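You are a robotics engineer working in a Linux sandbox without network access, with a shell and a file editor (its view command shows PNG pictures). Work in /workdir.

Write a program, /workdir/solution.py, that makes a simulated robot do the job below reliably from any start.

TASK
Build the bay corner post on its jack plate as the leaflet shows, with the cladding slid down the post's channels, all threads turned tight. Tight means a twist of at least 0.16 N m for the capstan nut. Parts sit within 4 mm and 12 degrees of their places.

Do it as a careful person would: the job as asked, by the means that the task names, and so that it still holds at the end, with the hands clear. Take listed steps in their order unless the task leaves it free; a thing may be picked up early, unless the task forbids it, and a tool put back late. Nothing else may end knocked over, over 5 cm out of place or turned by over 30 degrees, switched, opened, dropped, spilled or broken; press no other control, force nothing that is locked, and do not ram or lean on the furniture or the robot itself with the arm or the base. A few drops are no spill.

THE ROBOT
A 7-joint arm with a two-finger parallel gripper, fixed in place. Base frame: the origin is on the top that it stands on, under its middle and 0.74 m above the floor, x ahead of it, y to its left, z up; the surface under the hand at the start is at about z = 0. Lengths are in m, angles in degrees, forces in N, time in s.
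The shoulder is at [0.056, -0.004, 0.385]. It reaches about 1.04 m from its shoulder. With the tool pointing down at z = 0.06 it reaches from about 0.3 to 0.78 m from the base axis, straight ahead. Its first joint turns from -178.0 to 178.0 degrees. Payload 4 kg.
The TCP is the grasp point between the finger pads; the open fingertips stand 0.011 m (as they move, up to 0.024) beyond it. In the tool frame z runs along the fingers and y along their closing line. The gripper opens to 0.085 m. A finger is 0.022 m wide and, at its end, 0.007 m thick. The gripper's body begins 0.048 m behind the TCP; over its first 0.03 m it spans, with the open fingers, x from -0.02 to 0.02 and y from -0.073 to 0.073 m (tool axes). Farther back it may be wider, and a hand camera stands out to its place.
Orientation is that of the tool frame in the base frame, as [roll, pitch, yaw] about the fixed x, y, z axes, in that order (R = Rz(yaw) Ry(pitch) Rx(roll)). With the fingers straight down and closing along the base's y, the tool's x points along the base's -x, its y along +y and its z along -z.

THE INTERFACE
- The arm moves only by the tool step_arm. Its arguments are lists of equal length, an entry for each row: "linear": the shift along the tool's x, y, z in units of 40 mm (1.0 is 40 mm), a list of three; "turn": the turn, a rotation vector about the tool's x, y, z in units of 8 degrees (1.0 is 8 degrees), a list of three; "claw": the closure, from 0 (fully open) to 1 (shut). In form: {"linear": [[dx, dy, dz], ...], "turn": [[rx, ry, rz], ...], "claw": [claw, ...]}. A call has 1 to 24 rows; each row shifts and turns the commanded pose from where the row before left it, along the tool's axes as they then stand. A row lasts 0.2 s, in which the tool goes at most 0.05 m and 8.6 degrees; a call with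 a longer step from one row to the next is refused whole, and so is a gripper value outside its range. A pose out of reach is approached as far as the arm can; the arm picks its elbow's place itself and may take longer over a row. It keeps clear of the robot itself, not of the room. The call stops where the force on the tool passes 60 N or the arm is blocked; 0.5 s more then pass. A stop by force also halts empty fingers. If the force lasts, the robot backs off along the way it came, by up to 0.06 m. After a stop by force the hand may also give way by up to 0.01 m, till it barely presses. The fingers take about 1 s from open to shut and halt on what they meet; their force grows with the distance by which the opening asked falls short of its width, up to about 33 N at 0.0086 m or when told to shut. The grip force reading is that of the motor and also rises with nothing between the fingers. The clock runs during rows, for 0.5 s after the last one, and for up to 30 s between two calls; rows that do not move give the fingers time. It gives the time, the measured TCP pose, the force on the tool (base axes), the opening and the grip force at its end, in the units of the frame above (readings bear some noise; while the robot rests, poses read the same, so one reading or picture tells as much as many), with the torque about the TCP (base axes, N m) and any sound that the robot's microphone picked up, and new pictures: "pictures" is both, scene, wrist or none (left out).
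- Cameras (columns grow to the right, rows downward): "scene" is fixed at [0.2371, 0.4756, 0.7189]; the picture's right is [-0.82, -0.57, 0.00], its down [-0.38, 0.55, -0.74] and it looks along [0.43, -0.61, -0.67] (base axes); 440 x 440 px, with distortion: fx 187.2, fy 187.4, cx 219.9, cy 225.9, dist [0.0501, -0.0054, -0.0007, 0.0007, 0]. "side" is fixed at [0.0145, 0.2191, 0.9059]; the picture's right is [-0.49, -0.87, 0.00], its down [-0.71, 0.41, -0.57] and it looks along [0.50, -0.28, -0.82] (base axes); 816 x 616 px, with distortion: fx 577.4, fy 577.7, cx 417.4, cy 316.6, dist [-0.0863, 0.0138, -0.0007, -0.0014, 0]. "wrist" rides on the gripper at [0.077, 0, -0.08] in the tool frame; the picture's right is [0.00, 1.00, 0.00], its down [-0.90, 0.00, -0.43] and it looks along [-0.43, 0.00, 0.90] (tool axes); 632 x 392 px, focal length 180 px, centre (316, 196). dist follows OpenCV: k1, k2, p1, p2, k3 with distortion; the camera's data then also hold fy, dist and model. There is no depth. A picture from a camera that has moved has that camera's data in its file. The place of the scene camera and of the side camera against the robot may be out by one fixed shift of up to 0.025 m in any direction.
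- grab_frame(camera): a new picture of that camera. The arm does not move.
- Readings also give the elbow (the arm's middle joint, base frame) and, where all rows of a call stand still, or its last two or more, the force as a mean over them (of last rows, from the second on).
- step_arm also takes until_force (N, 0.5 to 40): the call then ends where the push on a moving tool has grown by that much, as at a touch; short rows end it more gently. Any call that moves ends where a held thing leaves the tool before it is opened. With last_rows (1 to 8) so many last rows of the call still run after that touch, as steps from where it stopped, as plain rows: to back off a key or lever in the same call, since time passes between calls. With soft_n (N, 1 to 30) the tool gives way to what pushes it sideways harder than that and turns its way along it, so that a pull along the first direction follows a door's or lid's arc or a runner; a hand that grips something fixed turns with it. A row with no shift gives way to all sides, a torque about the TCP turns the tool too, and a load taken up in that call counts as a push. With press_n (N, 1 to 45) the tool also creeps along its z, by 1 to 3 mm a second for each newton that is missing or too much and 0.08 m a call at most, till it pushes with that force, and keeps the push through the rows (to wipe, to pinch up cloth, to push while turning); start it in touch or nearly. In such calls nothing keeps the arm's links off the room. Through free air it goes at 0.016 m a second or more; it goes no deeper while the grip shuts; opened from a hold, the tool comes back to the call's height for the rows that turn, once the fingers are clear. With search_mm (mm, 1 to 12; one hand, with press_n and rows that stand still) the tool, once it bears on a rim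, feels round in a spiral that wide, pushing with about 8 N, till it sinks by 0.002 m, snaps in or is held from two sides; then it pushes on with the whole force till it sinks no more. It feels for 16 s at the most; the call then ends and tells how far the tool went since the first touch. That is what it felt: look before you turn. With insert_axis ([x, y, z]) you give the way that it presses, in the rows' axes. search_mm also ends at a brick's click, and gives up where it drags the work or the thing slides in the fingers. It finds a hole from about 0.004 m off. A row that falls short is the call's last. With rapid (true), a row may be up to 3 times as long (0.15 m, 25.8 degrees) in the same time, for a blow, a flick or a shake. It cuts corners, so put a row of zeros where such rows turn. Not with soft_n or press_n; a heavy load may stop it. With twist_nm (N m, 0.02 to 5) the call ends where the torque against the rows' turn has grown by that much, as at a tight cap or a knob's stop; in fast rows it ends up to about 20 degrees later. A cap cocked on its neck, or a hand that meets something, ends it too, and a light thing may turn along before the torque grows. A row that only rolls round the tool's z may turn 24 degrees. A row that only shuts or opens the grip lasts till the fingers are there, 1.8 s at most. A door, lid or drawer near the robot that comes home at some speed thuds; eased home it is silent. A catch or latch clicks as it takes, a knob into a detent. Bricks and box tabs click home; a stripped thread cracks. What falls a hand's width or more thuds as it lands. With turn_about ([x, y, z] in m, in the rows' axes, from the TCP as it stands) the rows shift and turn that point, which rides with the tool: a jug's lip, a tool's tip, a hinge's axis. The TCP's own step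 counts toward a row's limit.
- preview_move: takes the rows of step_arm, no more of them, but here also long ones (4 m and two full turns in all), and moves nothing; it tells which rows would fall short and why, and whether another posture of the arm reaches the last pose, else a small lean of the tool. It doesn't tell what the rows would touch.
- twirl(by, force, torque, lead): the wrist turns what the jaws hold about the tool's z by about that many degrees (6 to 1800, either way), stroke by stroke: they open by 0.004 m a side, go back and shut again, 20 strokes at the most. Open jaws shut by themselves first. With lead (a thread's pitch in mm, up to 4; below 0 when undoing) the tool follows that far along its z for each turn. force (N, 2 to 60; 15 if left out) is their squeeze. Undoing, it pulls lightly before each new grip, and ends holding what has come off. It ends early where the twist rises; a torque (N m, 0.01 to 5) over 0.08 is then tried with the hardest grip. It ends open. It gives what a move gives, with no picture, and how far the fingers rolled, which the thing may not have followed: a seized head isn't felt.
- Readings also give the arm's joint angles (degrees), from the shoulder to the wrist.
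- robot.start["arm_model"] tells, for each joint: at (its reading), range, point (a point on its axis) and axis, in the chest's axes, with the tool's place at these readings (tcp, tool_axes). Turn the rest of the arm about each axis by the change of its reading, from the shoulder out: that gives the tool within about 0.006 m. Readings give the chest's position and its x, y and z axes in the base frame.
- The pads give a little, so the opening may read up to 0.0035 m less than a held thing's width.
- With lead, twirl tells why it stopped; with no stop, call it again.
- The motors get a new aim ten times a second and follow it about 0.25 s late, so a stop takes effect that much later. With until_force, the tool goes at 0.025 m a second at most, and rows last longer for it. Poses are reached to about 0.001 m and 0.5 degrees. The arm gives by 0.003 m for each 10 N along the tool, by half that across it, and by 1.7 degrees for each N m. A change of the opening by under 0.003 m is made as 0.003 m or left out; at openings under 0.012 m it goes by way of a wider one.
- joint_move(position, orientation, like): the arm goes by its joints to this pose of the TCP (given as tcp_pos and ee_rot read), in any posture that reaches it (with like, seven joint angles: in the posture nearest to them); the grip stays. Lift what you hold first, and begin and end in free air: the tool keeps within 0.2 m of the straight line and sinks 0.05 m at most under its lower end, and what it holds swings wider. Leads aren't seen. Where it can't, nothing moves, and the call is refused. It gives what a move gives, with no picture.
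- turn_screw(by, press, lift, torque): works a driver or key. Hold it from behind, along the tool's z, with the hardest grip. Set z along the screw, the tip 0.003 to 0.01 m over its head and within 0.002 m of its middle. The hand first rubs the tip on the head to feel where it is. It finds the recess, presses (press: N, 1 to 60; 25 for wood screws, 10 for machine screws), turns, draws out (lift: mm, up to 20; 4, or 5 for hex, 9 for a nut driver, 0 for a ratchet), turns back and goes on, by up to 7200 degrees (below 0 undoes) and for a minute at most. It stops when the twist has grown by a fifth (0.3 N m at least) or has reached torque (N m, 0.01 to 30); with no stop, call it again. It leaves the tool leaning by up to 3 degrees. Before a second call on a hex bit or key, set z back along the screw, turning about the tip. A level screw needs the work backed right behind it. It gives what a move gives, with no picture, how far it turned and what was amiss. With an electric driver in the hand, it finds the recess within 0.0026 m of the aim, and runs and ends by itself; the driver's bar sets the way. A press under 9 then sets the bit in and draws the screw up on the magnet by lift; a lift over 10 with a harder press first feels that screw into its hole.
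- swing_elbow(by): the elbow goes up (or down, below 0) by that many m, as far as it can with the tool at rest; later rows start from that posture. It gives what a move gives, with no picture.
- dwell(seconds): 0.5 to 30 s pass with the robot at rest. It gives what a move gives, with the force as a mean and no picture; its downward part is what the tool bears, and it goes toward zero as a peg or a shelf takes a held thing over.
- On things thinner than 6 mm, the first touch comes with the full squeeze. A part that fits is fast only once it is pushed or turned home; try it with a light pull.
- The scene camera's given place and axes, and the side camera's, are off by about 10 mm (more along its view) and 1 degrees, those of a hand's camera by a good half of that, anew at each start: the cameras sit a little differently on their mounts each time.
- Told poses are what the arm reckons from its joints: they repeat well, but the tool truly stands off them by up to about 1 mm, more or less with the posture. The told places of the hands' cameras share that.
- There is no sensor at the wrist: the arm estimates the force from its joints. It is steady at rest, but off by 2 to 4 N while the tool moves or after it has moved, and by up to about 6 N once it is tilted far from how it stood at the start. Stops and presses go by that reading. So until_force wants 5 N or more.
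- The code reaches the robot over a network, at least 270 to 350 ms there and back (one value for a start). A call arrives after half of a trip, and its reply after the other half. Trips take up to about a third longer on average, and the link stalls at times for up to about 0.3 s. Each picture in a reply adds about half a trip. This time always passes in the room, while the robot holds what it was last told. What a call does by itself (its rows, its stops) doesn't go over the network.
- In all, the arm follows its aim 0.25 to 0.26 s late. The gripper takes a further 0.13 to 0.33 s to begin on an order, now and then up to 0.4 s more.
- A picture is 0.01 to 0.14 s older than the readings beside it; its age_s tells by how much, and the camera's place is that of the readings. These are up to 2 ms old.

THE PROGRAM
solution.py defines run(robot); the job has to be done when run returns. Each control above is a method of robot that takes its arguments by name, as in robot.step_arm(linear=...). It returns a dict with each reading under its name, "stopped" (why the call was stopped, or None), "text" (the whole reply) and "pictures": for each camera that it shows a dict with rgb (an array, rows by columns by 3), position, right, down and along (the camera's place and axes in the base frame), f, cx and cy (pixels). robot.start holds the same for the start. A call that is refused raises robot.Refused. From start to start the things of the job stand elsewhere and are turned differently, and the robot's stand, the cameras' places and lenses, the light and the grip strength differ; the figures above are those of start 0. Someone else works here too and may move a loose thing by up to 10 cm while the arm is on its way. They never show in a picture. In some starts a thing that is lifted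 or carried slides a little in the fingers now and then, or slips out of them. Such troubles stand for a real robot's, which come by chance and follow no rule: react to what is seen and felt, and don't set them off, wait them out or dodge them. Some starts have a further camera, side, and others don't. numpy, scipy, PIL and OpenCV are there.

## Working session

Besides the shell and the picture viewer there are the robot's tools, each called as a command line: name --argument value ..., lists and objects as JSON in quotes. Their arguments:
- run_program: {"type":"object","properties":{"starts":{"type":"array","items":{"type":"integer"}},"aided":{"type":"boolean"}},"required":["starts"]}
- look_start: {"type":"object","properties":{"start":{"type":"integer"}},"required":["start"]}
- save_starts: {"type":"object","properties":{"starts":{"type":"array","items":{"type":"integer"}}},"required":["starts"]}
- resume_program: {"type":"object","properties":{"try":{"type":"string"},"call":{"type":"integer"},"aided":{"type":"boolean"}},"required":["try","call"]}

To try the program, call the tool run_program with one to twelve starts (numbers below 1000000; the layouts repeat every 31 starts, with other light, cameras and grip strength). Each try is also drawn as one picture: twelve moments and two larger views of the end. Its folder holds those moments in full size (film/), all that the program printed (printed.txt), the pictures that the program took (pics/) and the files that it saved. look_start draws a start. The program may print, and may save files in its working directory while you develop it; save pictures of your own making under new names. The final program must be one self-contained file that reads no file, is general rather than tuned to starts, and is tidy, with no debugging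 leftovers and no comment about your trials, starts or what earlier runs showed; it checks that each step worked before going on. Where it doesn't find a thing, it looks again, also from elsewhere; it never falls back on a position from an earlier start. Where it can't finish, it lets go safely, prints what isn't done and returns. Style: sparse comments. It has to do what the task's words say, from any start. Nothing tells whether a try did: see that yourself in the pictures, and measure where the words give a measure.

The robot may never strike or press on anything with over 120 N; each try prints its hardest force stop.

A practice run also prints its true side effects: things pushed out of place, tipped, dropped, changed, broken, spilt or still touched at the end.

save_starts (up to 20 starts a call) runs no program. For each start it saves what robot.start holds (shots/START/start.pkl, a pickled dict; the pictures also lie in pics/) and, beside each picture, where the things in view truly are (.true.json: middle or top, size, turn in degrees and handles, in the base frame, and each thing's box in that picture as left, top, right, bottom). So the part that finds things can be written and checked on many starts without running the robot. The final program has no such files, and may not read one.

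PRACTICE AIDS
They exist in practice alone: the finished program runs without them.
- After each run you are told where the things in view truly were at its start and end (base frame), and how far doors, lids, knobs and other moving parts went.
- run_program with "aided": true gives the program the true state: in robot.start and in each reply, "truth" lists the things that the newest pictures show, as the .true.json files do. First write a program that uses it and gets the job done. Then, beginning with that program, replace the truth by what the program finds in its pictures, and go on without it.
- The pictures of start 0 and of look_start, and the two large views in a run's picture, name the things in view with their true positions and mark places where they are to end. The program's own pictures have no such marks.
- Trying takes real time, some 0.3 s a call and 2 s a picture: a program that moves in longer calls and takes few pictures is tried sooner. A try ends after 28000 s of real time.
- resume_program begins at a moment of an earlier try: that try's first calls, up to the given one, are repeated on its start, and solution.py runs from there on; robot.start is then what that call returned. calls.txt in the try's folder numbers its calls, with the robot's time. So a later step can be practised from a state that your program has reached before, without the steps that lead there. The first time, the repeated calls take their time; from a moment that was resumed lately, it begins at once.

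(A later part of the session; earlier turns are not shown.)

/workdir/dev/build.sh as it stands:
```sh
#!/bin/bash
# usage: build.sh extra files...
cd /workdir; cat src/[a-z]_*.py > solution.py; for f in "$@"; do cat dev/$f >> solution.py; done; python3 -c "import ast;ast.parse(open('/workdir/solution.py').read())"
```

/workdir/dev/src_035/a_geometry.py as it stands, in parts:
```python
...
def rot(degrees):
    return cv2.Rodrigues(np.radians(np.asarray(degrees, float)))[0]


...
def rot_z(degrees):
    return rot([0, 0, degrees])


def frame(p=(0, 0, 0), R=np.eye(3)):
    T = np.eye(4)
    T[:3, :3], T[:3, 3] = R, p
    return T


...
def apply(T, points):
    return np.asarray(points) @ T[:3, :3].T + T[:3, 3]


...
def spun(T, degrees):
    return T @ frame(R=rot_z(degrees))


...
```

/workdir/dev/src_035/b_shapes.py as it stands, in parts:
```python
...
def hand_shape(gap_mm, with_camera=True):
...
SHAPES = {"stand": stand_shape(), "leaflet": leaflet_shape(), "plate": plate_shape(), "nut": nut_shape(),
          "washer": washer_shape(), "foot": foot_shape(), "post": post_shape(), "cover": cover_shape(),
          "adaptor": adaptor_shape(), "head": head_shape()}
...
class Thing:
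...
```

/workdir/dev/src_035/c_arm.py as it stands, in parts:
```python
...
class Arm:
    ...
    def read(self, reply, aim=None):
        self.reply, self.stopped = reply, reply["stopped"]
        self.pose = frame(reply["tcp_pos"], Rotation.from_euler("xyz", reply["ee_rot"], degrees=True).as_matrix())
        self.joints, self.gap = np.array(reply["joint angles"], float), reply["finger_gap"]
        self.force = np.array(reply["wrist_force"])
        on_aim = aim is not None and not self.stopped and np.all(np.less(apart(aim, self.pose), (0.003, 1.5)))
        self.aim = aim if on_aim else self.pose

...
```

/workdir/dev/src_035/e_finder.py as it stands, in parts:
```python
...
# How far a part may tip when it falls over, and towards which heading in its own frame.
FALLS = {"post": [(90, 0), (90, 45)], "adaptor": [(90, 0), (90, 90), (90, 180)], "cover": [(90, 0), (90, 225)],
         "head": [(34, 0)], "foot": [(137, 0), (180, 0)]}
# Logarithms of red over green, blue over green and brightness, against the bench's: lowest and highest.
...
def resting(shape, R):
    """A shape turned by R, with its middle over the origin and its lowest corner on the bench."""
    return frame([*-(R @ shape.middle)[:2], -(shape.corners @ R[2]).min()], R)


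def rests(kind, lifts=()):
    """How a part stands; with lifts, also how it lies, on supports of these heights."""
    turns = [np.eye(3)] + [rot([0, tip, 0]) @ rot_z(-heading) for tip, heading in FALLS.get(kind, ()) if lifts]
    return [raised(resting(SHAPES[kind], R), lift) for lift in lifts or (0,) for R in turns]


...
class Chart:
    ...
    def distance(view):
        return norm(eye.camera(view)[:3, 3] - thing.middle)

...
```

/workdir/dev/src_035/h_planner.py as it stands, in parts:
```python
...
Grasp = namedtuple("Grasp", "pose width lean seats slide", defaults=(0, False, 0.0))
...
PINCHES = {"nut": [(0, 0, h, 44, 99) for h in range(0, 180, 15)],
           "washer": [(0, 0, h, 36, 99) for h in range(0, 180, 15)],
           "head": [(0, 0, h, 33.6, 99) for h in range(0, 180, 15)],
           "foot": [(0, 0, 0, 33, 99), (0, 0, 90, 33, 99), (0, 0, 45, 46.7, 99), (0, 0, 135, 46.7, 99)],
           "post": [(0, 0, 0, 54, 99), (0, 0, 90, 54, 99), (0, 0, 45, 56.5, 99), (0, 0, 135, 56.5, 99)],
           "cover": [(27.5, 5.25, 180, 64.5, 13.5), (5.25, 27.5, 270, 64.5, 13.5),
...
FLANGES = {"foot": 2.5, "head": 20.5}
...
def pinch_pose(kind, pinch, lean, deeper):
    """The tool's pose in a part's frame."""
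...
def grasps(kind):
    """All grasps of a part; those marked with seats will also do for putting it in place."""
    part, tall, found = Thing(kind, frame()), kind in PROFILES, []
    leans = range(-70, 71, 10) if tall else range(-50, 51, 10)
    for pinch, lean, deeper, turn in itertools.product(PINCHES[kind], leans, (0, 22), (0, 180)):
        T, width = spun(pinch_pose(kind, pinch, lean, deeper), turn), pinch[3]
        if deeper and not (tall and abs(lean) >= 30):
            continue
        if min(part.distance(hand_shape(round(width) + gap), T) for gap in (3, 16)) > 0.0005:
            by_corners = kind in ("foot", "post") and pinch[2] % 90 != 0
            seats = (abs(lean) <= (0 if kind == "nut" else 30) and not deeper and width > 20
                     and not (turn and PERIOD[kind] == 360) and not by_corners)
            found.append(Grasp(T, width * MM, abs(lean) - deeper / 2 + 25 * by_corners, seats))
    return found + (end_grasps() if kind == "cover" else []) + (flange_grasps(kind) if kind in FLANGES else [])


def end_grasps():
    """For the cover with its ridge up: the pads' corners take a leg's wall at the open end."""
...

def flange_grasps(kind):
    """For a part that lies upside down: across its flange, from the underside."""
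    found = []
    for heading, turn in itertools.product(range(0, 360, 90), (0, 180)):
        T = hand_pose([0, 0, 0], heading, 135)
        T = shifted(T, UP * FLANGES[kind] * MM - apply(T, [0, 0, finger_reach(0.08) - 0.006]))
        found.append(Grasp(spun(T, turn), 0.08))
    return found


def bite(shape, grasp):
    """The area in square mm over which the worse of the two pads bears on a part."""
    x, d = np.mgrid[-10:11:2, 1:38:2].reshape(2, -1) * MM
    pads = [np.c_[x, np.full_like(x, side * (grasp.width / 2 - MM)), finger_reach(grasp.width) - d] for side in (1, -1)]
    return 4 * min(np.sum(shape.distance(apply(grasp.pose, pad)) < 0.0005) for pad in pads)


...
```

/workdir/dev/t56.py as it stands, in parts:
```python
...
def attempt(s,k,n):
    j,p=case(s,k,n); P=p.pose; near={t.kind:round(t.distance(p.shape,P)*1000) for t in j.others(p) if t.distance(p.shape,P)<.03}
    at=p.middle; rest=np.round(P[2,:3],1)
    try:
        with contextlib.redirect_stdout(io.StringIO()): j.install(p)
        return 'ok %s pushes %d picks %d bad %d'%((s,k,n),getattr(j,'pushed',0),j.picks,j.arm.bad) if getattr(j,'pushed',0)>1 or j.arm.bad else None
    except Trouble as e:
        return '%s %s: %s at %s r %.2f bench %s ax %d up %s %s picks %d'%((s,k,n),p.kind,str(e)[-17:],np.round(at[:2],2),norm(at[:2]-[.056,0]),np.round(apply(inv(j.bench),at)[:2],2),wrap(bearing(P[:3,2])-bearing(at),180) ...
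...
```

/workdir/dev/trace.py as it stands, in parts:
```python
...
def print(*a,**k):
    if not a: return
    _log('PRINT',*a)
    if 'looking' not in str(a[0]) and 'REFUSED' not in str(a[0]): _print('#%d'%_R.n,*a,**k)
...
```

```bash
cd /workdir; cat src/d_eye.py | sed -n 1,230p; cat dev/lib.py
```

```text
# ---------------------------------------------------------------- camera

NOMINAL_MOUNT = frame([0.0768, 0.0, -0.0805], rot([0, -25.49, 0]) @ rot_z(90))


def sample(image, uv, how=cv2.INTER_LINEAR):
    uv = uv.astype(np.float32)
    return cv2.remap(image, uv[..., 0], uv[..., 1], how)


def gradients(image):
    return [cv2.Scharr(image, -1, dx, 1 - dx, scale=1 / 32) for dx in (1, 0)]


def edge_field(gx, gy, grain):
    """Cosine and sine of twice the gradient's direction, fading where it is weak."""
    xx, yy, xy = (np.einsum("ijk,ijk->ij", a, b) for a, b in ((gx, gx), (gy, gy), (gx, gy)))
    return np.dstack([xx - yy, 2 * xy]) / (xx + yy + (3 * grain + 1.5) ** 2)[..., None]


class View:
    """A wrist picture with the tool's pose and what the hand hides in it."""

    def __init__(self, picture, gap):
        self.packed = cv2.GaussianBlur(picture["rgb"].astype(np.uint16) * 256, (0, 0), 0.6)
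        self.f, self.centre = picture["f"], np.array([picture["cx"], picture["cy"]]) - 0.5
        self.size = np.array(self.packed.shape[1::-1])
        axes = np.array([picture[k] for k in ("right", "down", "along")]).T
        self.tool = frame(picture["position"], rot(rotvec(axes))) @ inv(NOMINAL_MOUNT)
        self.hand = hand_shape(round(gap / MM), False)
        self.grain = max(0.5, float(np.median(norm(self.slopes()[0][:self.size[1] // 2]))))
        self.mask = None, None

    def colours(self, uv):
        return np.float32(sample(self.packed, uv)) / 256

    @lru_cache(5)
    def slopes(self):
        return gradients(np.float32(self.packed) / 256)

    @lru_cache(5)
    def field(self):
        return edge_field(*self.slopes(), self.grain)

    def uncovered(self, camera, blocker):
        """1 where the picture doesn't show this shape or thing, from a camera with this pose in the same frame."""
        uv = np.dstack(np.meshgrid(*(np.arange(3.5, n, 8) for n in self.size)))
        rays = np.dstack([(uv - self.centre) / self.f, np.ones(uv.shape[:2])]).reshape(-1, 3)
        hidden = blocker.hides(apply(camera, rays), camera[:3, 3], 0.004).reshape(uv.shape[:2])
        return cv2.resize(np.float32(~hidden), tuple(self.size.tolist()))

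    def clear(self, mount, uv):
        """1 where the picture shows the room, 0 on the hand and at the border."""
        if self.mask[0] is not mount:
            self.mask = mount, np.pad(np.uint8(255 * self.uncovered(mount, self.hand))[3:-3, 3:-3], 3)
        return np.float32(sample(self.mask[1], uv)) / 255

    def pixels(self, points):
        return self.centre + self.f * points[..., :2] / np.maximum(points[..., 2:], 1e-3)

    def edges(self, uv, normal, reach):
        """Along each normal: the offset of the likeliest edge, its weight and its signed contrast."""
        offsets = np.arange(-reach - 0.5, reach + 0.51, 0.25)
        at = uv[:, None] + normal[:, None] * offsets[:, None]
        slope = sum(sample(g, at, cv2.INTER_CUBIC) * n[:, None, None] for g, n in zip(self.slopes(), normal.T))
        g = norm(slope)
        inner = g[:, 2:-2]
        peaks = (inner >= g[:, 1:-3]) & (inner > g[:, 3:-1])
        merit = peaks * np.sqrt(inner) * np.exp(-0.7 * (offsets[2:-2] / reach) ** 2)
        rows, k = np.arange(len(uv)), merit.argmax(1) + 2
        low, top, high = g[rows, k - 2], g[rows, k], g[rows, k + 2]
        offset = offsets[k] + np.clip(0.25 * (high - low) / np.maximum(2 * top - low - high, 1e-6), -0.25, 0.25)
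        weight = (merit.max(1) > 0) * top**2 / (top**2 + (4 * self.grain + 2) ** 2)
        contrast = slope[rows, k].sum(1) / (self.colours(at[rows, k][None])[0].sum(1) + 10)
        return offset, weight, np.clip(3 * contrast, -1, 1)


class Sight:
    """The edge points of a shape that one view can see."""

    def __init__(self, view, camera, shape, pose, others=()):
        self.view, self.shape = view, shape
        T = inv(camera) @ pose
        uv = view.pixels(apply(T, shape.points))
        along = view.pixels(apply(T, shape.points + shape.tangents * MM)) - uv
        keep = np.nonzero(np.all((uv > 4) & (uv < view.size - 5), axis=1) & (apply(T, shape.points)[:, 2] > 0.02)
                          & (norm(along) > 0.2 * view.f * MM / norm(apply(T, shape.middle))))[0]
        blockers = [(shape, pose, -0.0001), (view.hand, view.tool, 0.0015)]
        for blocker, where, grow in blockers + [(t.shape, t.pose, -0.0001) for t in others]:
            if len(keep):
                local = inv(where)
                keep = keep[~blocker.hides(apply(local @ pose, shape.points[keep]), apply(local, camera[:3, 3]), grow)]
        self.points, self.tangents = shape.points[keep], shape.tangents[keep]

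    def __len__(self):
        return len(self.points)

    def project(self, T):
        uv = self.view.pixels(apply(T, self.points))
        along = self.view.pixels(apply(T, self.points + self.tangents * MM)) - uv
        return uv, along[:, ::-1] * [-1, 1] / (norm(along)[:, None] + 1e-9)

    def match(self, T, reach):
        uv, self.normal = self.project(T)
        offset, self.weight, self.contrast = self.view.edges(uv, self.normal, reach)
        self.found = uv + self.normal * offset[:, None]

    def misses(self, T, bleed):
        """Pixels from the found edges; bright faces bleed a little over their outline."""
        return ((self.view.pixels(apply(T, self.points)) - self.found) * self.normal).sum(1) - bleed * self.contrast


def adjust(sights, place, sigma, reaches):
    """Robust least squares on edges. place(x) gives the shape's pose in each camera; x has the prior 0 +- sigma."""
    sigma = np.r_[sigma, 0.2]
    x = np.zeros(len(sigma))

    def misses(x):
        return np.concatenate([s.misses(T, x[-1] - 0.1) for s, T in zip(sights, place(x))])

    for reach in reaches:
        for s, T in zip(sights, place(x)):
            s.match(T, reach)
        weight = np.concatenate([s.weight for s in sights])
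        r = misses(x)
        J = np.array([(misses(x + 0.01 * e) - r) / 0.01 for e in np.eye(len(x))]).T
        dx = np.zeros(len(x))
        for _ in range(5):
            w = weight / (1 + ((r + J @ dx) / (0.3 * reach)) ** 2) ** 2 / 0.5**2
            H = J.T @ (J * w[:, None]) + np.diag(sigma**-2.0)
            dx = -np.linalg.solve(H, J.T @ (w * r) + x / sigma**2)
        x = x + dx
    return x, np.mean(weight * np.exp(-(misses(x) / 0.6) ** 2))


class Eye:
    def __init__(self):
        self.mount = NOMINAL_MOUNT

    def camera(self, view):
        return view.tool @ self.mount

    def sights(self, shape, pose, views, others):
        sights = [Sight(v, self.camera(v), shape, pose, others) for v in views]
        return [s for s in sights if len(s) >= 12]

    def fit(self, shape, pose, views, sigma, others=(), reaches=(3, 2, 1.5, 1.2, 1.2), pivot=None):
        """The pose that suits the views best, and the share of its edges that were found. sigma is in base axes."""
        sights = self.sights(shape, pose, views, others)
        if not sights:
            return pose, 0.0
        pivot = frame(apply(pose, shape.middle) if pivot is None else pivot)
        cameras = [inv(self.camera(s.view)) for s in sights]

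        def moved(x):
            return pivot @ nudge(x) @ inv(pivot) @ pose

        x, quality = adjust(sights, lambda x: [c @ moved(x) for c in cameras], sigma, reaches)
        return moved(x), quality

    def search(self, shape, poses, views, span, step, others=(), axes=((1, 0, 0), (0, 1, 0))):
        """Tries each pose on a grid of shifts; gives the best placing and its score."""
        ticks = np.arange(-round(span / step), round(span / step) + 1) * step
        shifts = np.array(list(itertools.product(ticks, ticks))) @ np.array(axes, float)
        best = (poses[0], -1.0)
        for pose in poses:
            total, count = np.zeros(len(shifts)), 0
            for s in self.sights(shape, pose, views, others):
                T = inv(self.camera(s.view))
                every = slice(None, None, 1 + len(s) // 160)
                normal = s.project(T @ pose)[1][every]
                points = apply(T @ pose, s.points[every]).astype(np.float32)
                field = sample(s.view.field(), s.view.pixels(points + np.float32(shifts @ T[:3, :3].T)[:, None]))
                total += field[..., 0] @ (normal[:, 0] ** 2 - normal[:, 1] ** 2) + field[..., 1] @ (2 * normal.prod(1))
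                count += len(normal)
            if count and total.max() / (count + 20) > best[1]:
                best = (shifted(pose, shifts[total.argmax()]), total.max() / (count + 20))
        return best

    def calibrate(self, plate, views, span):
        """Finds how the camera sits on the hand, from views of the plate at several headings; False if it can't."""
        heights = np.linspace(-0.5, 0.5, 9) * span
        fits, guesses = [], [raised(spun(plate.pose, turn), height) for turn in (-3, 0, 3) for height in heights]
        for view in views:
            pose, _ = self.search(plate.shape, guesses, [view], span, 0.002)
            fits.append(self.fit(plate.shape, pose, [view], [5, 5, 8, 1, 1, 3], reaches=(4, 3, 2, 1.5, 1.2)))
        least = max([0.3] + [0.65 * quality for _, quality in fits])
        seen = [(v, inv(self.camera(v)) @ pose) for v, (pose, quality) in zip(views, fits) if quality > least]
        if len(seen) < 5:
            return False

        # The unknowns: the mount (6), the plate's place and turn (3), and the arm's own error in each view (6).
        def place(x):
            pose, mount = plate.pose @ nudge([x[6], x[7], 0, 0, 0, x[8]]), self.mount @ nudge(x)
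            return [inv(v.tool @ nudge(x[9 + 6 * i:]) @ mount) @ pose for i, (v, _) in enumerate(seen)]

        def corners(poses):
            return np.ravel([v.pixels(apply(T, plate.shape.corners[:8])) for (v, _), T in zip(seen, poses)])

        sigma = np.r_[8, 8, 12, 1, 1, 1, 20, 20, 5, np.tile([0.2, 0.2, 0.3, 0.03, 0.03, 0.03], len(seen))]
        x = np.zeros(len(sigma))
        for _ in range(3):
            r = corners(place(x)) - corners([T for _, T in seen])
            J = np.array([(corners(place(x + 0.01 * e)) - corners(place(x))) / 0.01 for e in np.eye(len(x))]).T
            x -= np.linalg.solve(J.T @ J / 0.3**2 + np.diag(sigma**-2.0), J.T @ r / 0.3**2 + x / sigma**2)
        mount = self.mount @ nudge(x)
        sights = [Sight(v, v.tool @ mount, plate.shape, v.tool @ mount @ T) for v, T in seen]
        x[9:] = 0
        dx, quality = adjust(sights, lambda d: place(x + d[:-1]), sigma, (2, 1.5, 1.2, 1.2))
        x += dx[:-1]
        if quality > 0.45:
            self.mount = self.mount @ nudge(x)
            plate.pose = plate.pose @ nudge([x[6], x[7], 0, 0, 0, x[8]])
        return quality > 0.45
import glob,sys
for f in sorted(glob.glob('/workdir/src/[a-z]_*.py'))+['/workdir/dev/dbg.py']:
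    exec(compile(open(f).read(),f,'exec'))
def overlay(eye,things,v,k=4,r=85,gamma=.7,c=None):
    uvs=[]
    for t in things:
        s=Sight(v,eye.camera(v),t.shape,t.pose,[o for o in things if o is not t]); uvs.append(v.pixels(apply(inv(eye.camera(v))@t.pose,s.points)))
    if c is None: c=(uvs[0].max(0)+uvs[0].min(0))/2 if len(uvs[0]) else np.array([316,196])
    c=np.clip(np.array(c).astype(int),r,[632-r,392-r])
    im=(255*(v.packed[c[1]-r:c[1]+r,c[0]-r:c[0]+r,::-1]/256/255)**gamma).astype(np.uint8)
    im=cv2.resize(im,None,fx=k,fy=k,interpolation=cv2.INTER_CUBIC).copy()
    for uv,col in zip(uvs,[(0,255,0),(255,0,255),(255,255,0),(0,128,255)]*5):
        for p in (uv-c+r+.5)*k-.5: cv2.circle(im,tuple(np.round(p).astype(int).tolist()),1,col,-1)
    return im
def tile(ims,n,f='/workdir/dev/v.jpg'):
    ims=list(ims)
    while len(ims)%n: ims.append(ims[0]*0)
    cv2.imwrite(f,np.vstack([np.hstack(ims[i:i+n]) for i in range(0,len(ims),n)]))
def load(name):
    S=pickle.load(open('/workdir/dev/st_%s.pkl'%name,'rb'))
    class R: start=S['start']
    j=Job(R); j.eye.mount=S['mount']; j.bench=S['bench']; j.overhead=.14
    j.fixed,j.built,j.loose=([Thing(*x) for x in S[k]] for k in ('fixed','built','loose')); j.plate=j.fixed[1]
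    return j,S['log']
def views_of(log,a,b):
    out=[]; gap=.085
    for i,(k,kw,o) in enumerate(log[:b+1]):
        if isinstance(o,str): continue
        gap=o.get('finger_gap',gap)
        if k=='grab_frame' and i>=a: v=View(o['pictures']['wrist'],gap); v.truth=o.get('truth'); v.call=i; out.append(v)
    return out
```

```bash
cd /workdir; python3 - <<'E'
import re
p='src/h_planner.py'; s=open(p).read()
s=s.replace('''    return found + (end_grasps() if kind == "cover" else []) + (flange_grasps(kind) if kind in FLANGES else [])
''','''    if kind == "cover":
        found += end_grasps() + leg_grasps()
    return found + (flange_grasps(kind) if kind in FLANGES else [])
''')
s=s.replace('''def flange_grasps(kind):''','''def leg_grasps():
    """For the cover with its ridge down: a leg's wall, from its free edge."""
    choices = itertools.product(PINCHES["cover"][2:], (60, 70), (0, 22), (0, 180))
    return [Grasp(spun(pinch_pose("cover", pinch, lean, deeper), turn), 0.01, 130 - deeper / 2, False, 0.03)
            for pinch, lean, deeper, turn in choices]


def flange_grasps(kind):''')
open(p,'w').write(s)
p='src/e_finder.py'; s=open(p).read()
s=s.replace('''FALLS = {"post": [(90, 0), (90, 45)], "adaptor": [(90, 0), (90, 90), (90, 180)], "cover": [(90, 0), (90, 225)],
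         "head": [(34, 0)], "foot": [(137, 0), (180, 0)]}''','''FALLS = {"post": [(90, 0), (90, 45)], "adaptor": [(90, 0), (90, 90), (90, 180)],
         "cover": [(90, 0), (90, 225), (90, 45)], "head": [(34, 0)], "foot": [(137, 0), (180, 0)]}''')
open(p,'w').write(s)
E
cd dev; cat > t80.py <<'E'
"dry run of one rest: t80.py half kind-index tip heading"
import t56
from t56 import *
k,tip,hd=map(int,sys.argv[2:5])
t56.rests=lambda kind,l:[resting(SHAPES[kind],rot([0,tip,0])@rot_z(-hd))]*2
C=[(s,k,n) for s in sorted(lay) for n in range(2)][int(sys.argv[1])::2]; bad=0
for c in C:
    r=attempt(*c)
    if r: bad+=1; print(r,flush=True)
print('failed',bad,'of',len(C))
E
export OMP_NUM_THREADS=1; python3 - <<'E'
from lib import *
p=Thing('cover',frame())
for g in leg_grasps(): print(np.round(g.pose[:3,3]*1000), [round(1000*p.distance(hand_shape(10+k),g.pose),1) for k in (3,16)], bite(p.shape,g))
print([apply(r,p.shape.middle)[2] for r in rests('cover',(0,))])
E
(time python3 t80.py 0 4 90 45) 2>&1 & python3 t80.py 1 4 90 45; wait
```

```text
[ 32. -38. 103.] [np.float64(1.5), np.float64(2.6)] 292
[ 32. -38. 103.] [np.float64(1.5), np.float64(2.6)] 292
[ 32. -38.  81.] [np.float64(1.5), np.float64(2.6)] 292
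[ 32. -38.  81.] [np.float64(1.5), np.float64(2.6)] 292
[ 32. -38. 101.] [np.float64(1.5), np.float64(2.1)] 308
[ 32. -38. 101.] [np.float64(1.5), np.float64(2.1)] 308
[ 32. -38.  79.] [np.float64(1.5), np.float64(2.3)] 308
[ 32. -38.  79.] [np.float64(1.5), np.float64(2.3)] 308
[-38.  32. 103.] [np.float64(1.5), np.float64(2.6)] 292
[-38.  32. 103.] [np.float64(1.5), np.float64(2.6)] 292
[-38.  32.  81.] [np.float64(1.5), np.float64(2.6)] 292
[-38.  32.  81.] [np.float64(1.5), np.float64(2.6)] 292
[-38.  32. 101.] [np.float64(1.5), np.float64(2.1)] 308
[-38.  32. 101.] [np.float64(1.5), np.float64(2.1)] 308
[-38.  32.  79.] [np.float64(1.5), np.float64(2.3)] 308
[-38.  32.  79.] [np.float64(1.5), np.float64(2.3)] 308
[np.float64(0.055), np.float64(0.03225), np.float64(0.007071067811865486), np.float64(0.041466251762801366)]
ok (11, 4, 0) pushes 0 picks 2 bad 1
ok (12, 4, 0) pushes 0 picks 2 bad 5
ok (18, 4, 0) pushes 0 picks 2 bad 2
failed 3 of 31

real	0m45.:00s
user	0m45.367s
sys	0m0.164s
failed 0 of 31
```

```bash
cd /workdir/dev; export OMP_NUM_THREADS=1; python3 t80.py 0 0 90 0 & python3 t80.py 1 1 90 0; wait; python3 t80.py 0 5 90 180 & python3 t80.py 1 5 90 90; wait
```

```text
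(0, 1, 1) washer: cannot be gripped at [ 0.59 -0.06] r 0.54 bench [0.06 0.07] ax -54 up [-1.  0.  0.] {'plate': 6} picks 1
(2, 1, 1) washer: cannot be gripped at [ 0.5  -0.14] r 0.47 bench [ 0.06 -0.06] ax -30 up [-1.  0.  0.] {'plate': 4, 'adaptor': 28} picks 1
(5, 1, 1) washer: not go into place at [ 0.67 -0.13] r 0.63 bench [0.17 0.07] ax -11 up [-1.  0.  0.] {} picks 3
(5, 0, 0) nut: not go into place at [ 0.8  -0.13] r 0.76 bench [0.26 0.16] ax 28 up [-1.  0.  0.] {'leaflet': 28} picks 17
(15, 0, 0) nut: cannot be gripped at [ 0.16 -0.08] r 0.13 bench [ 0.28 -0.15] ax 51 up [-1.  0.  0.] {'stand': 14} picks 0
(19, 0, 0) nut: cannot be gripped at [0.9  0.32] r 0.90 bench [0.45 0.06] ax -87 up [-1.  0.  0.] {} picks 0
ok (24, 0, 0) pushes 2 picks 4 bad 0
(8, 1, 1) washer: not go into place at [0.49 0.07] r 0.44 bench [0.1  0.04] ax 59 up [-1.  0.  0.] {'plate': 27, 'foot': 3} picks 20
ok (15, 1, 1) pushes 2 picks 3 bad 0
(27, 0, 0) nut: not go into place at [0.34 0.06] r 0.29 bench [-0.11 -0.11] ax -35 up [-1.  0.  0.] {'post': 3} picks 20
(28, 0, 0) nut: cannot be gripped at [0.5  0.34] r 0.56 bench [0.1  0.03] ax -16 up [-1.  0.  0.] {'plate': 21} picks 2
(19, 1, 1) washer: cannot be gripped at [0.46 0.16] r 0.44 bench [ 0.01 -0.1 ] ax 80 up [-1.  0.  0.] {'plate': 26} picks 0
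failed 6 of 31
(24, 1, 1) washer: not go into place at [0.28 0.22] r 0.32 bench [ 0.08 -0.03] ax -36 up [-1.  0.  0.] {'plate': 0} picks 1
ok (27, 1, 1) pushes 2 picks 3 bad 0
failed 8 of 31
failed 0 of 31
failed 0 of 31
```

```bash
cd /workdir; cp solution.py dev/solution_035_clean.py; dev/build.sh dbg.py trace.py
```

```text
(no output)
```

run_program --starts '[308,309,267,268,269,270,271,272,273,274,275,276]' --aided true

```text
start 308: the program ran to its end; ended at 957 s after 349 calls; force stops 0; side effects: none; picture: runs/036_start308/film.png
truly, at the start (base frame, m): thrust washer middle [0.649, -0.225, 0.004], turned 125.0 degrees; post foot middle [0.179, 0.115, 0.015], turned -70.0 degrees; corner post middle [0.305, 0.241, 0.055], turned 4.0 degrees; frame adaptor middle [0.601, 0.054, 0.055], turned 132.0 degrees; frame adaptor middle [0.716, -0.04, 0.055], turned -139.0 degrees; corner cover middle [0.463, 0.157, 0.055], turned 23.0 degrees; post head middle [0.497, -0.082, 0.02], turned -85.0 degrees; capstan nut middle [0.617, -0.141, 0.009], turned -56.0 degrees; jack plate middle [0.361, 0.078, 0.03], turned -45.0 degrees
truly, at the end (base frame, m): thrust washer middle [0.361, 0.077, 0.036], turned 157.0 degrees; post foot middle [0.36, 0.078, 0.055], turned -45.0 degrees; corner post middle [0.36, 0.078, 0.101], turned 135.0 degrees; frame adaptor middle [0.382, 0.055, 0.101], turned -45.0 degrees; frame adaptor middle [0.382, 0.1, 0.101], turned 45.0 degrees; corner cover middle [0.352, 0.077, 0.101], turned 135.0 degrees; post head middle [0.36, 0.078, 0.158], turned -45.0 degrees; capstan nut middle [0.361, 0.078, 0.023], turned -32.0 degrees; jack plate middle [0.361, 0.078, 0.03], turned -46.0 degrees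; leaflet middle [0.607, 0.329, 0.133], turned -42.0 degrees
#347 The post is built.

start 309: the program ran to its end; ended at 879 s after 313 calls; force stops 0; side effects: none; picture: runs/036_start309/film.png
truly, at the start (base frame, m): thrust washer middle [0.465, 0.37, 0.004], turned -92.0 degrees; post foot middle [0.129, 0.307, 0.015], turned 90.0 degrees; corner post middle [0.163, 0.425, 0.055], turned 132.0 degrees; frame adaptor middle [0.57, 0.416, 0.055], turned 73.0 degrees; frame adaptor middle [0.534, 0.304, 0.055], turned 1.0 degrees; corner cover middle [-0.02, 0.268, 0.055], turned 172.0 degrees; post head middle [0.738, 0.298, 0.02], turned -2.0 degrees; capstan nut middle [0.33, 0.485, 0.009], turned 107.0 degrees; jack plate middle [0.3, 0.31, 0.03], turned 0.0 degrees
truly, at the end (base frame, m): thrust washer middle [0.299, 0.31, 0.036], turned -36.0 degrees; post foot middle [0.3, 0.31, 0.055], turned -180.0 degrees; corner post middle [0.3, 0.311, 0.101], turned 180.0 degrees; frame adaptor middle [0.3, 0.342, 0.101], turned 90.0 degrees; frame adaptor middle [0.332, 0.31, 0.101], turned 0.0 degrees; corner cover middle [0.295, 0.305, 0.101], turned 180.0 degrees; post head middle [0.3, 0.311, 0.158], turned 0.0 degrees; capstan nut middle [0.3, 0.31, 0.023], turned 106.0 degrees; jack plate middle [0.3, 0.31, 0.03], turned -1.0 degrees; leaflet middle [0.199, 0.655, 0.133], turned 6.0 degrees
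#311 The post is built.

start 267: the program ran to its end; ended at 776 s after 282 calls; force stops 0; side effects: none; picture: runs/036_start267/film.png
truly, at the start (base frame, m): thrust washer middle [0.497, 0.167, 0.004], turned 51.0 degrees; post foot middle [0.18, 0.175, 0.015], turned -45.0 degrees; corner post middle [0.191, 0.504, 0.055], turned 5.0 degrees; frame adaptor middle [0.48, 0.366, 0.055], turned 115.0 degrees; frame adaptor middle [0.633, 0.304, 0.055], turned -160.0 degrees; corner cover middle [0.316, 0.294, 0.055], turned -27.0 degrees; post head middle [0.699, 0.115, 0.02], turned -31.0 degrees; capstan nut middle [0.886, 0.34, 0.009], turned 106.0 degrees; jack plate middle [0.45, 0.26, 0.03], turned 0.0 degrees; leaflet middle [0.527, 0.579, 0.133], turned -13.0 degrees
truly, at the end (base frame, m): thrust washer middle [0.451, 0.26, 0.036], turned 143.0 degrees; post foot middle [0.45, 0.26, 0.055], turned -90.0 degrees; corner post middle [0.45, 0.261, 0.101], turned -90.0 degrees; frame adaptor middle [0.45, 0.293, 0.101], turned 90.0 degrees; frame adaptor middle [0.483, 0.261, 0.101], turned 0.0 degrees; corner cover middle [0.445, 0.256, 0.101], turned -180.0 degrees; post head middle [0.451, 0.261, 0.158], turned 0.0 degrees; capstan nut middle [0.45, 0.26, 0.023], turned 136.0 degrees; jack plate middle [0.45, 0.26, 0.03], turned -1.0 degrees; leaflet middle [0.527, 0.579, 0.133], turned -13.0 degrees
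#280 The post is built.

start 268: the program ran to its end; ended at 1082 s after 401 calls; force stops 0; side effects: none; picture: runs/036_start268/film.png
truly, at the start (base frame, m): thrust washer middle [0.262, 0.188, 0.004], turned -173.0 degrees; post foot middle [0.709, 0.404, 0.015], turned -60.0 degrees; corner post middle [0.604, 0.471, 0.055], turned 56.0 degrees; frame adaptor middle [0.439, 0.198, 0.055], turned -123.0 degrees; frame adaptor middle [0.28, 0.344, 0.055], turned -108.0 degrees; corner cover middle [0.572, 0.175, 0.055], turned 171.0 degrees; post head middle [0.302, -0.131, 0.02], turned -167.0 degrees; capstan nut middle [0.504, 0.112, 0.009], turned 84.0 degrees; jack plate middle [0.502, 0.276, 0.03], turned -135.0 degrees
truly, at the end (base frame, m): thrust washer middle [0.503, 0.276, 0.036], turned -173.0 degrees; post foot middle [0.502, 0.277, 0.055], turned -45.0 degrees; corner post middle [0.502, 0.277, 0.101], turned -135.0 degrees; frame adaptor middle [0.525, 0.255, 0.101], turned -45.0 degrees; frame adaptor middle [0.48, 0.255, 0.101], turned -135.0 degrees; corner cover middle [0.502, 0.285, 0.101], turned 45.0 degrees; post head middle [0.503, 0.277, 0.158], turned -135.0 degrees; capstan nut middle [0.502, 0.276, 0.023], turned 105.0 degrees; jack plate middle [0.502, 0.276, 0.03], turned -136.0 degrees; leaflet middle [0.796, 0.116, 0.133], turned -132.0 degrees
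#399 The post is built.

start 269: the program ran to its end; ended at 988 s after 383 calls; force stops 0; side effects: none; picture: runs/036_start269/film.png
truly, at the start (base frame, m): thrust washer middle [0.497, -0.054, 0.004], turned -15.0 degrees; post foot middle [0.706, 0.368, 0.015], turned -76.0 degrees; corner post middle [0.707, 0.215, 0.055], turned 47.0 degrees; frame adaptor middle [0.229, -0.204, 0.055], turned -41.0 degrees; frame adaptor middle [0.436, 0.04, 0.055], turned 142.0 degrees; corner cover middle [0.657, 0.061, 0.055], turned 128.0 degrees; post head middle [0.318, -0.049, 0.02], turned -53.0 degrees; capstan nut middle [0.426, -0.148, 0.009], turned -157.0 degrees; leaflet middle [0.798, -0.147, 0.133], turned -137.0 degrees
truly, at the end (base frame, m): thrust washer middle [0.574, 0.134, 0.036], turned 15.0 degrees; post foot middle [0.573, 0.134, 0.055], turned -45.0 degrees; corner post middle [0.574, 0.134, 0.101], turned 45.0 degrees; frame adaptor middle [0.596, 0.111, 0.101], turned -44.0 degrees; frame adaptor middle [0.551, 0.111, 0.101], turned -135.0 degrees; corner cover middle [0.574, 0.142, 0.101], turned 45.0 degrees; post head middle [0.574, 0.135, 0.158], turned -45.0 degrees; capstan nut middle [0.573, 0.134, 0.023], turned -168.0 degrees; jack plate middle [0.573, 0.134, 0.03], turned -135.0 degrees; leaflet middle [0.798, -0.147, 0.133], turned -137.0 degrees
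#381 The post is built.

start 270: the program ran to its end; ended at 945 s after 351 calls; force stops 0; side effects: none; picture: runs/036_start270/film.png
truly, at the start (base frame, m): thrust washer middle [0.575, 0.098, 0.004], turned 44.0 degrees; post foot middle [0.347, 0.335, 0.015], turned -58.0 degrees; corner post middle [0.19, 0.422, 0.055], turned 118.0 degrees; frame adaptor middle [0.65, 0.292, 0.055], turned 86.0 degrees; frame adaptor middle [0.543, 0.462, 0.055], turned -79.0 degrees; corner cover middle [0.182, 0.246, 0.055], turned -162.0 degrees; post head middle [0.64, 0.495, 0.02], turned -93.0 degrees; capstan nut middle [0.464, 0.156, 0.009], turned 55.0 degrees; leaflet middle [0.523, 0.658, 0.133], turned 1.0 degrees; jack plate middle [0.5, 0.31, 0.03], turned 0.0 degrees
truly, at the end (base frame, m): thrust washer middle [0.5, 0.311, 0.036], turned 67.0 degrees; post foot middle [0.5, 0.311, 0.055], turned -90.0 degrees; corner post middle [0.501, 0.311, 0.101], turned 0.0 degrees; frame adaptor middle [0.533, 0.311, 0.101], turned 0.0 degrees; frame adaptor middle [0.5, 0.344, 0.101], turned 90.0 degrees; corner cover middle [0.495, 0.306, 0.101], turned -180.0 degrees; post head middle [0.501, 0.312, 0.158], turned -90.0 degrees; capstan nut middle [0.5, 0.31, 0.023], turned 54.0 degrees; jack plate middle [0.5, 0.31, 0.03], turned -1.0 degrees; leaflet middle [0.523, 0.658, 0.133], turned 1.0 degrees
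#349 The post is built.

start 271: the program ran to its end; ended at 960 s after 341 calls; force stops 0; side effects: none; picture: runs/036_start271/film.png
truly, at the start (base frame, m): thrust washer middle [0.364, 0.302, 0.004], turned -70.0 degrees; post foot middle [0.303, 0.138, 0.015], turned -8.0 degrees; corner post middle [0.396, 0.048, 0.055], turned 170.0 degrees; frame adaptor middle [0.406, 0.35, 0.055], turned 16.0 degrees; frame adaptor middle [0.638, 0.493, 0.055], turned 152.0 degrees; corner cover middle [0.209, 0.213, 0.055], turned 122.0 degrees; post head middle [0.577, 0.392, 0.02], turned -53.0 degrees; capstan nut middle [0.479, 0.287, 0.009], turned 141.0 degrees; leaflet middle [0.215, 0.515, 0.133], turned 48.0 degrees
truly, at the end (base frame, m): thrust washer middle [0.418, 0.219, 0.036], turned -8.0 degrees; post foot middle [0.417, 0.219, 0.055], turned 45.0 degrees; corner post middle [0.417, 0.219, 0.101], turned -135.0 degrees; frame adaptor middle [0.394, 0.242, 0.101], turned 135.0 degrees; frame adaptor middle [0.439, 0.241, 0.101], turned 45.0 degrees; corner cover middle [0.417, 0.212, 0.101], turned -134.0 degrees; post head middle [0.417, 0.22, 0.158], turned -45.0 degrees; capstan nut middle [0.417, 0.219, 0.023], turned 120.0 degrees; jack plate middle [0.417, 0.219, 0.03], turned 44.0 degrees; leaflet middle [0.215, 0.515, 0.133], turned 48.0 degrees
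#339 The post is built.

start 272: the program ran to its end; ended at 851 s after 301 calls; force stops 0; side effects: none; picture: runs/036_start272/film.png
truly, at the start (base frame, m): thrust washer middle [0.395, 0.086, 0.004], turned -138.0 degrees; post foot middle [0.194, 0.278, 0.015], turned -14.0 degrees; corner post middle [0.306, 0.44, 0.055], turned -13.0 degrees; frame adaptor middle [0.435, 0.383, 0.055], turned -71.0 degrees; frame adaptor middle [0.413, 0.002, 0.055], turned -163.0 degrees; corner cover middle [0.442, 0.531, 0.055], turned -114.0 degrees; post head middle [0.357, -0.174, 0.02], turned -157.0 degrees; capstan nut middle [0.288, 0.15, 0.009], turned -110.0 degrees; jack plate middle [0.31, 0.3, 0.03], turned -90.0 degrees; leaflet middle [0.647, 0.363, 0.133], turned -84.0 degrees
truly, at the end (base frame, m): thrust washer middle [0.311, 0.3, 0.036], turned -48.0 degrees; post foot middle [0.31, 0.3, 0.055], turned 0.0 degrees; corner post middle [0.309, 0.299, 0.101], turned 0.0 degrees; frame adaptor middle [0.309, 0.267, 0.101], turned -90.0 degrees; frame adaptor middle [0.341, 0.299, 0.101], turned -1.0 degrees; corner cover middle [0.304, 0.304, 0.101], turned 90.0 degrees; post head middle [0.31, 0.3, 0.158], turned -90.0 degrees; capstan nut middle [0.31, 0.3, 0.023], turned -74.0 degrees; jack plate middle [0.31, 0.3, 0.03], turned -91.0 degrees; leaflet middle [0.647, 0.363, 0.133], turned -84.0 degrees
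#299 The post is built.

start 273: the program ran to its end; ended at 1158 s after 412 calls; force stops 0; side effects: none; picture: runs/036_start273/film.png
truly, at the start (base frame, m): thrust washer middle [0.661, -0.017, 0.004], turned 140.0 degrees; post foot middle [0.635, 0.198, 0.015], turned -9.0 degrees; corner post middle [0.751, 0.237, 0.055], turned 72.0 degrees; frame adaptor middle [0.339, -0.086, 0.055], turned 63.0 degrees; frame adaptor middle [0.578, -0.069, 0.055], turned 134.0 degrees; corner cover middle [0.678, 0.076, 0.055], turned 117.0 degrees; post head middle [0.285, -0.163, 0.02], turned 97.0 degrees; capstan nut middle [0.512, -0.232, 0.009], turned 17.0 degrees; jack plate middle [0.502, 0.064, 0.03], turned -135.0 degrees; leaflet middle [0.833, -0.116, 0.133], turned -134.0 degrees
truly, at the end (base frame, m): thrust washer middle [0.502, 0.063, 0.036], turned 83.0 degrees; post foot middle [0.502, 0.064, 0.055], turned -45.0 degrees; corner post middle [0.502, 0.063, 0.101], turned 135.0 degrees; frame adaptor middle [0.525, 0.04, 0.101], turned -45.0 degrees; frame adaptor middle [0.479, 0.041, 0.101], turned -135.0 degrees; corner cover middle [0.502, 0.071, 0.101], turned 44.0 degrees; post head middle [0.503, 0.063, 0.158], turned 135.0 degrees; capstan nut middle [0.502, 0.064, 0.023], turned 45.0 degrees; jack plate middle [0.502, 0.064, 0.03], turned -135.0 degrees; leaflet middle [0.833, -0.116, 0.133], turned -134.0 degrees
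#410 The post is built.

start 274: the program ran to its end; ended at 656 s after 259 calls; force stops 0; side effects: none; picture: runs/036_start274/film.png
truly, at the start (base frame, m): thrust washer middle [0.462, 0.473, 0.004], turned 70.0 degrees; post foot middle [0.132, 0.316, 0.015], turned 63.0 degrees; corner post middle [0.364, 0.182, 0.055], turned 108.0 degrees; frame adaptor middle [0.657, 0.334, 0.055], turned -125.0 degrees; frame adaptor middle [0.588, 0.228, 0.055], turned -165.0 degrees; corner cover middle [0.336, 0.455, 0.055], turned -31.0 degrees; post head middle [0.801, 0.347, 0.02], turned 154.0 degrees; capstan nut middle [0.519, 0.341, 0.009], turned -89.0 degrees; jack plate middle [0.4, 0.31, 0.03], turned 0.0 degrees
truly, at the end (base frame, m): thrust washer middle [0.401, 0.31, 0.036], turned 67.0 degrees; post foot middle [0.4, 0.31, 0.055], turned 0.0 degrees; corner post middle [0.401, 0.31, 0.101], turned 90.0 degrees; frame adaptor middle [0.433, 0.31, 0.101], turned 0.0 degrees; frame adaptor middle [0.401, 0.342, 0.101], turned 91.0 degrees; corner cover middle [0.395, 0.304, 0.101], turned -180.0 degrees; post head middle [0.402, 0.31, 0.158], turned -180.0 degrees; capstan nut middle [0.4, 0.31, 0.023], turned -110.0 degrees; jack plate middle [0.4, 0.31, 0.03], turned -1.0 degrees; leaflet middle [0.417, 0.64, 0.133], turned -6.0 degrees
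#257 The post is built.

start 275: the program ran to its end; ended at 773 s after 281 calls; force stops 0; side effects: none; picture: runs/036_start275/film.png
truly, at the start (base frame, m): thrust washer middle [0.426, 0.3, 0.004], turned 47.0 degrees; post foot middle [0.234, 0.277, 0.015], turned -103.0 degrees; corner post middle [0.318, 0.015, 0.055], turned 52.0 degrees; frame adaptor middle [0.514, 0.507, 0.055], turned 166.0 degrees; frame adaptor middle [0.619, 0.221, 0.055], turned 103.0 degrees; corner cover middle [0.194, 0.162, 0.055], turned 48.0 degrees; post head middle [0.605, 0.604, 0.02], turned -143.0 degrees; capstan nut middle [0.303, 0.107, 0.009], turned -56.0 degrees; leaflet middle [0.172, 0.505, 0.133], turned 38.0 degrees; jack plate middle [0.346, 0.219, 0.03], turned 45.0 degrees
truly, at the end (base frame, m): thrust washer middle [0.347, 0.219, 0.036], turned 47.0 degrees; post foot middle [0.347, 0.219, 0.055], turned -135.0 degrees; corner post middle [0.347, 0.218, 0.101], turned 135.0 degrees; frame adaptor middle [0.369, 0.241, 0.101], turned 45.0 degrees; frame adaptor middle [0.325, 0.24, 0.101], turned 135.0 degrees; corner cover middle [0.347, 0.21, 0.101], turned -135.0 degrees; post head middle [0.347, 0.218, 0.158], turned 135.0 degrees; capstan nut middle [0.347, 0.219, 0.023], turned -82.0 degrees; jack plate middle [0.347, 0.219, 0.03], turned 44.0 degrees; leaflet middle [0.172, 0.505, 0.133], turned 38.0 degrees
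#279 The post is built.

start 276: the program ran to its end; ended at 677 s after 260 calls; force stops 0; side effects: none; picture: runs/036_start276/film.png
truly, at the start (base frame, m): thrust washer middle [0.444, 0.203, 0.004], turned -84.0 degrees; post foot middle [0.388, 0.473, 0.015], turned -130.0 degrees; corner post middle [0.108, 0.307, 0.055], turned 159.0 degrees; frame adaptor middle [0.596, 0.378, 0.055], turned 122.0 degrees; frame adaptor middle [0.719, 0.491, 0.055], turned 50.0 degrees; corner cover middle [0.16, 0.434, 0.055], turned -174.0 degrees; post head middle [0.72, 0.264, 0.02], turned 13.0 degrees; capstan nut middle [0.512, 0.365, 0.009], turned 85.0 degrees; jack plate middle [0.4, 0.31, 0.03], turned 0.0 degrees; leaflet middle [0.361, 0.655, 0.133], turned 3.0 degrees
truly, at the end (base frame, m): thrust washer middle [0.4, 0.311, 0.036], turned -112.0 degrees; post foot middle [0.4, 0.31, 0.055], turned 180.0 degrees; corner post middle [0.399, 0.311, 0.101], turned 90.0 degrees; frame adaptor middle [0.431, 0.311, 0.101], turned -1.0 degrees; frame adaptor middle [0.399, 0.343, 0.101], turned 90.0 degrees; corner cover middle [0.395, 0.306, 0.101], turned 180.0 degrees; post head middle [0.4, 0.311, 0.158], turned 0.0 degrees; capstan nut middle [0.4, 0.31, 0.023], turned 87.0 degrees; jack plate middle [0.4, 0.31, 0.03], turned -1.0 degrees; leaflet middle [0.361, 0.655, 0.133], turned 3.0 degrees
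#258 The post is built.
```

```bash
cd /workdir; for d in runs/036_*; do echo "== $d"; grep -h "PRINT\|RAISED" $d/dbg.txt | grep -v "check_move\|lower RAISED" | cut -c1-140; done
```

```text
== runs/036_start267
#59 pick RAISED Lost('the nut has moved')
PRINT the nut has moved; looking for it
PRINT The post is built.
== runs/036_start268
#57 insert RAISED Lost('the nut slipped out of the fingers')
PRINT the nut slipped out of the fingers; looking for it
#86 insert RAISED Lost('the nut slipped out of the fingers')
PRINT the nut slipped out of the fingers; looking for it
#194 insert RAISED Lost('the post slipped out of the fingers')
PRINT the post slipped out of the fingers; looking for it
#308 insert RAISED Lost('the adaptor slipped out of the fingers')
PRINT the adaptor slipped out of the fingers; looking for it
PRINT The post is built.
== runs/036_start269
#42 insert RAISED Lost('the nut slipped out of the fingers')
PRINT the nut slipped out of the fingers; looking for it
#206 insert RAISED Lost('the adaptor slipped out of the fingers')
PRINT the adaptor slipped out of the fingers; looking for it
#291 insert RAISED Lost('the adaptor slipped out of the fingers')
PRINT the adaptor slipped out of the fingers; looking for it
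PRINT The post is built.
== runs/036_start270
#194 insert RAISED Lost('the adaptor slipped out of the fingers')
PRINT the adaptor slipped out of the fingers; looking for it
#253 insert RAISED Lost('the adaptor slipped out of the fingers')
PRINT the adaptor slipped out of the fingers; looking for it
#305 insert RAISED Lost('the head slipped out of the fingers')
PRINT the head slipped out of the fingers; looking for it
PRINT The post is built.
== runs/036_start271
#68 insert RAISED Lost('the nut slipped out of the fingers')
PRINT the nut slipped out of the fingers; looking for it
#223 insert RAISED Lost('the adaptor slipped out of the fingers')
PRINT the adaptor slipped out of the fingers; looking for it
PRINT The post is built.
== runs/036_start272
#82 insert RAISED Lost('the foot slipped out of the fingers')
PRINT the foot slipped out of the fingers; looking for it
#254 insert RAISED Lost('the head slipped out of the fingers')
PRINT the head slipped out of the fingers; looking for it
PRINT The post is built.
== runs/036_start273
#109 insert RAISED Lost('the foot slipped out of the fingers')
PRINT the foot slipped out of the fingers; looking for it
#221 insert RAISED Lost('the adaptor slipped out of the fingers')
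PRINT the adaptor slipped out of the fingers; looking for it
#303 insert RAISED Lost('the adaptor slipped out of the fingers')
PRINT the adaptor slipped out of the fingers; looking for it
#338 insert RAISED Lost('the adaptor slipped out of the fingers')
PRINT the adaptor slipped out of the fingers; looking for it
PRINT The post is built.
== runs/036_start274
PRINT The post is built.
== runs/036_start275
#147 insert RAISED Lost('the cover slipped out of the fingers')
PRINT the cover slipped out of the fingers; looking for it
PRINT The post is built.
== runs/036_start276
PRINT The post is built.
== runs/036_start308
#127 insert RAISED Lost('the post slipped out of the fingers')
PRINT the post slipped out of the fingers; looking for it
#265 insert RAISED Lost('the adaptor slipped out of the fingers')
PRINT the adaptor slipped out of the fingers; looking for it
PRINT The post is built.
== runs/036_start309
#151 insert RAISED Lost('the adaptor slipped out of the fingers')
PRINT the adaptor slipped out of the fingers; looking for it
#182 insert RAISED Lost('the adaptor slipped out of the fingers')
PRINT the adaptor slipped out of the fingers; looking for it
PRINT The post is built.
```

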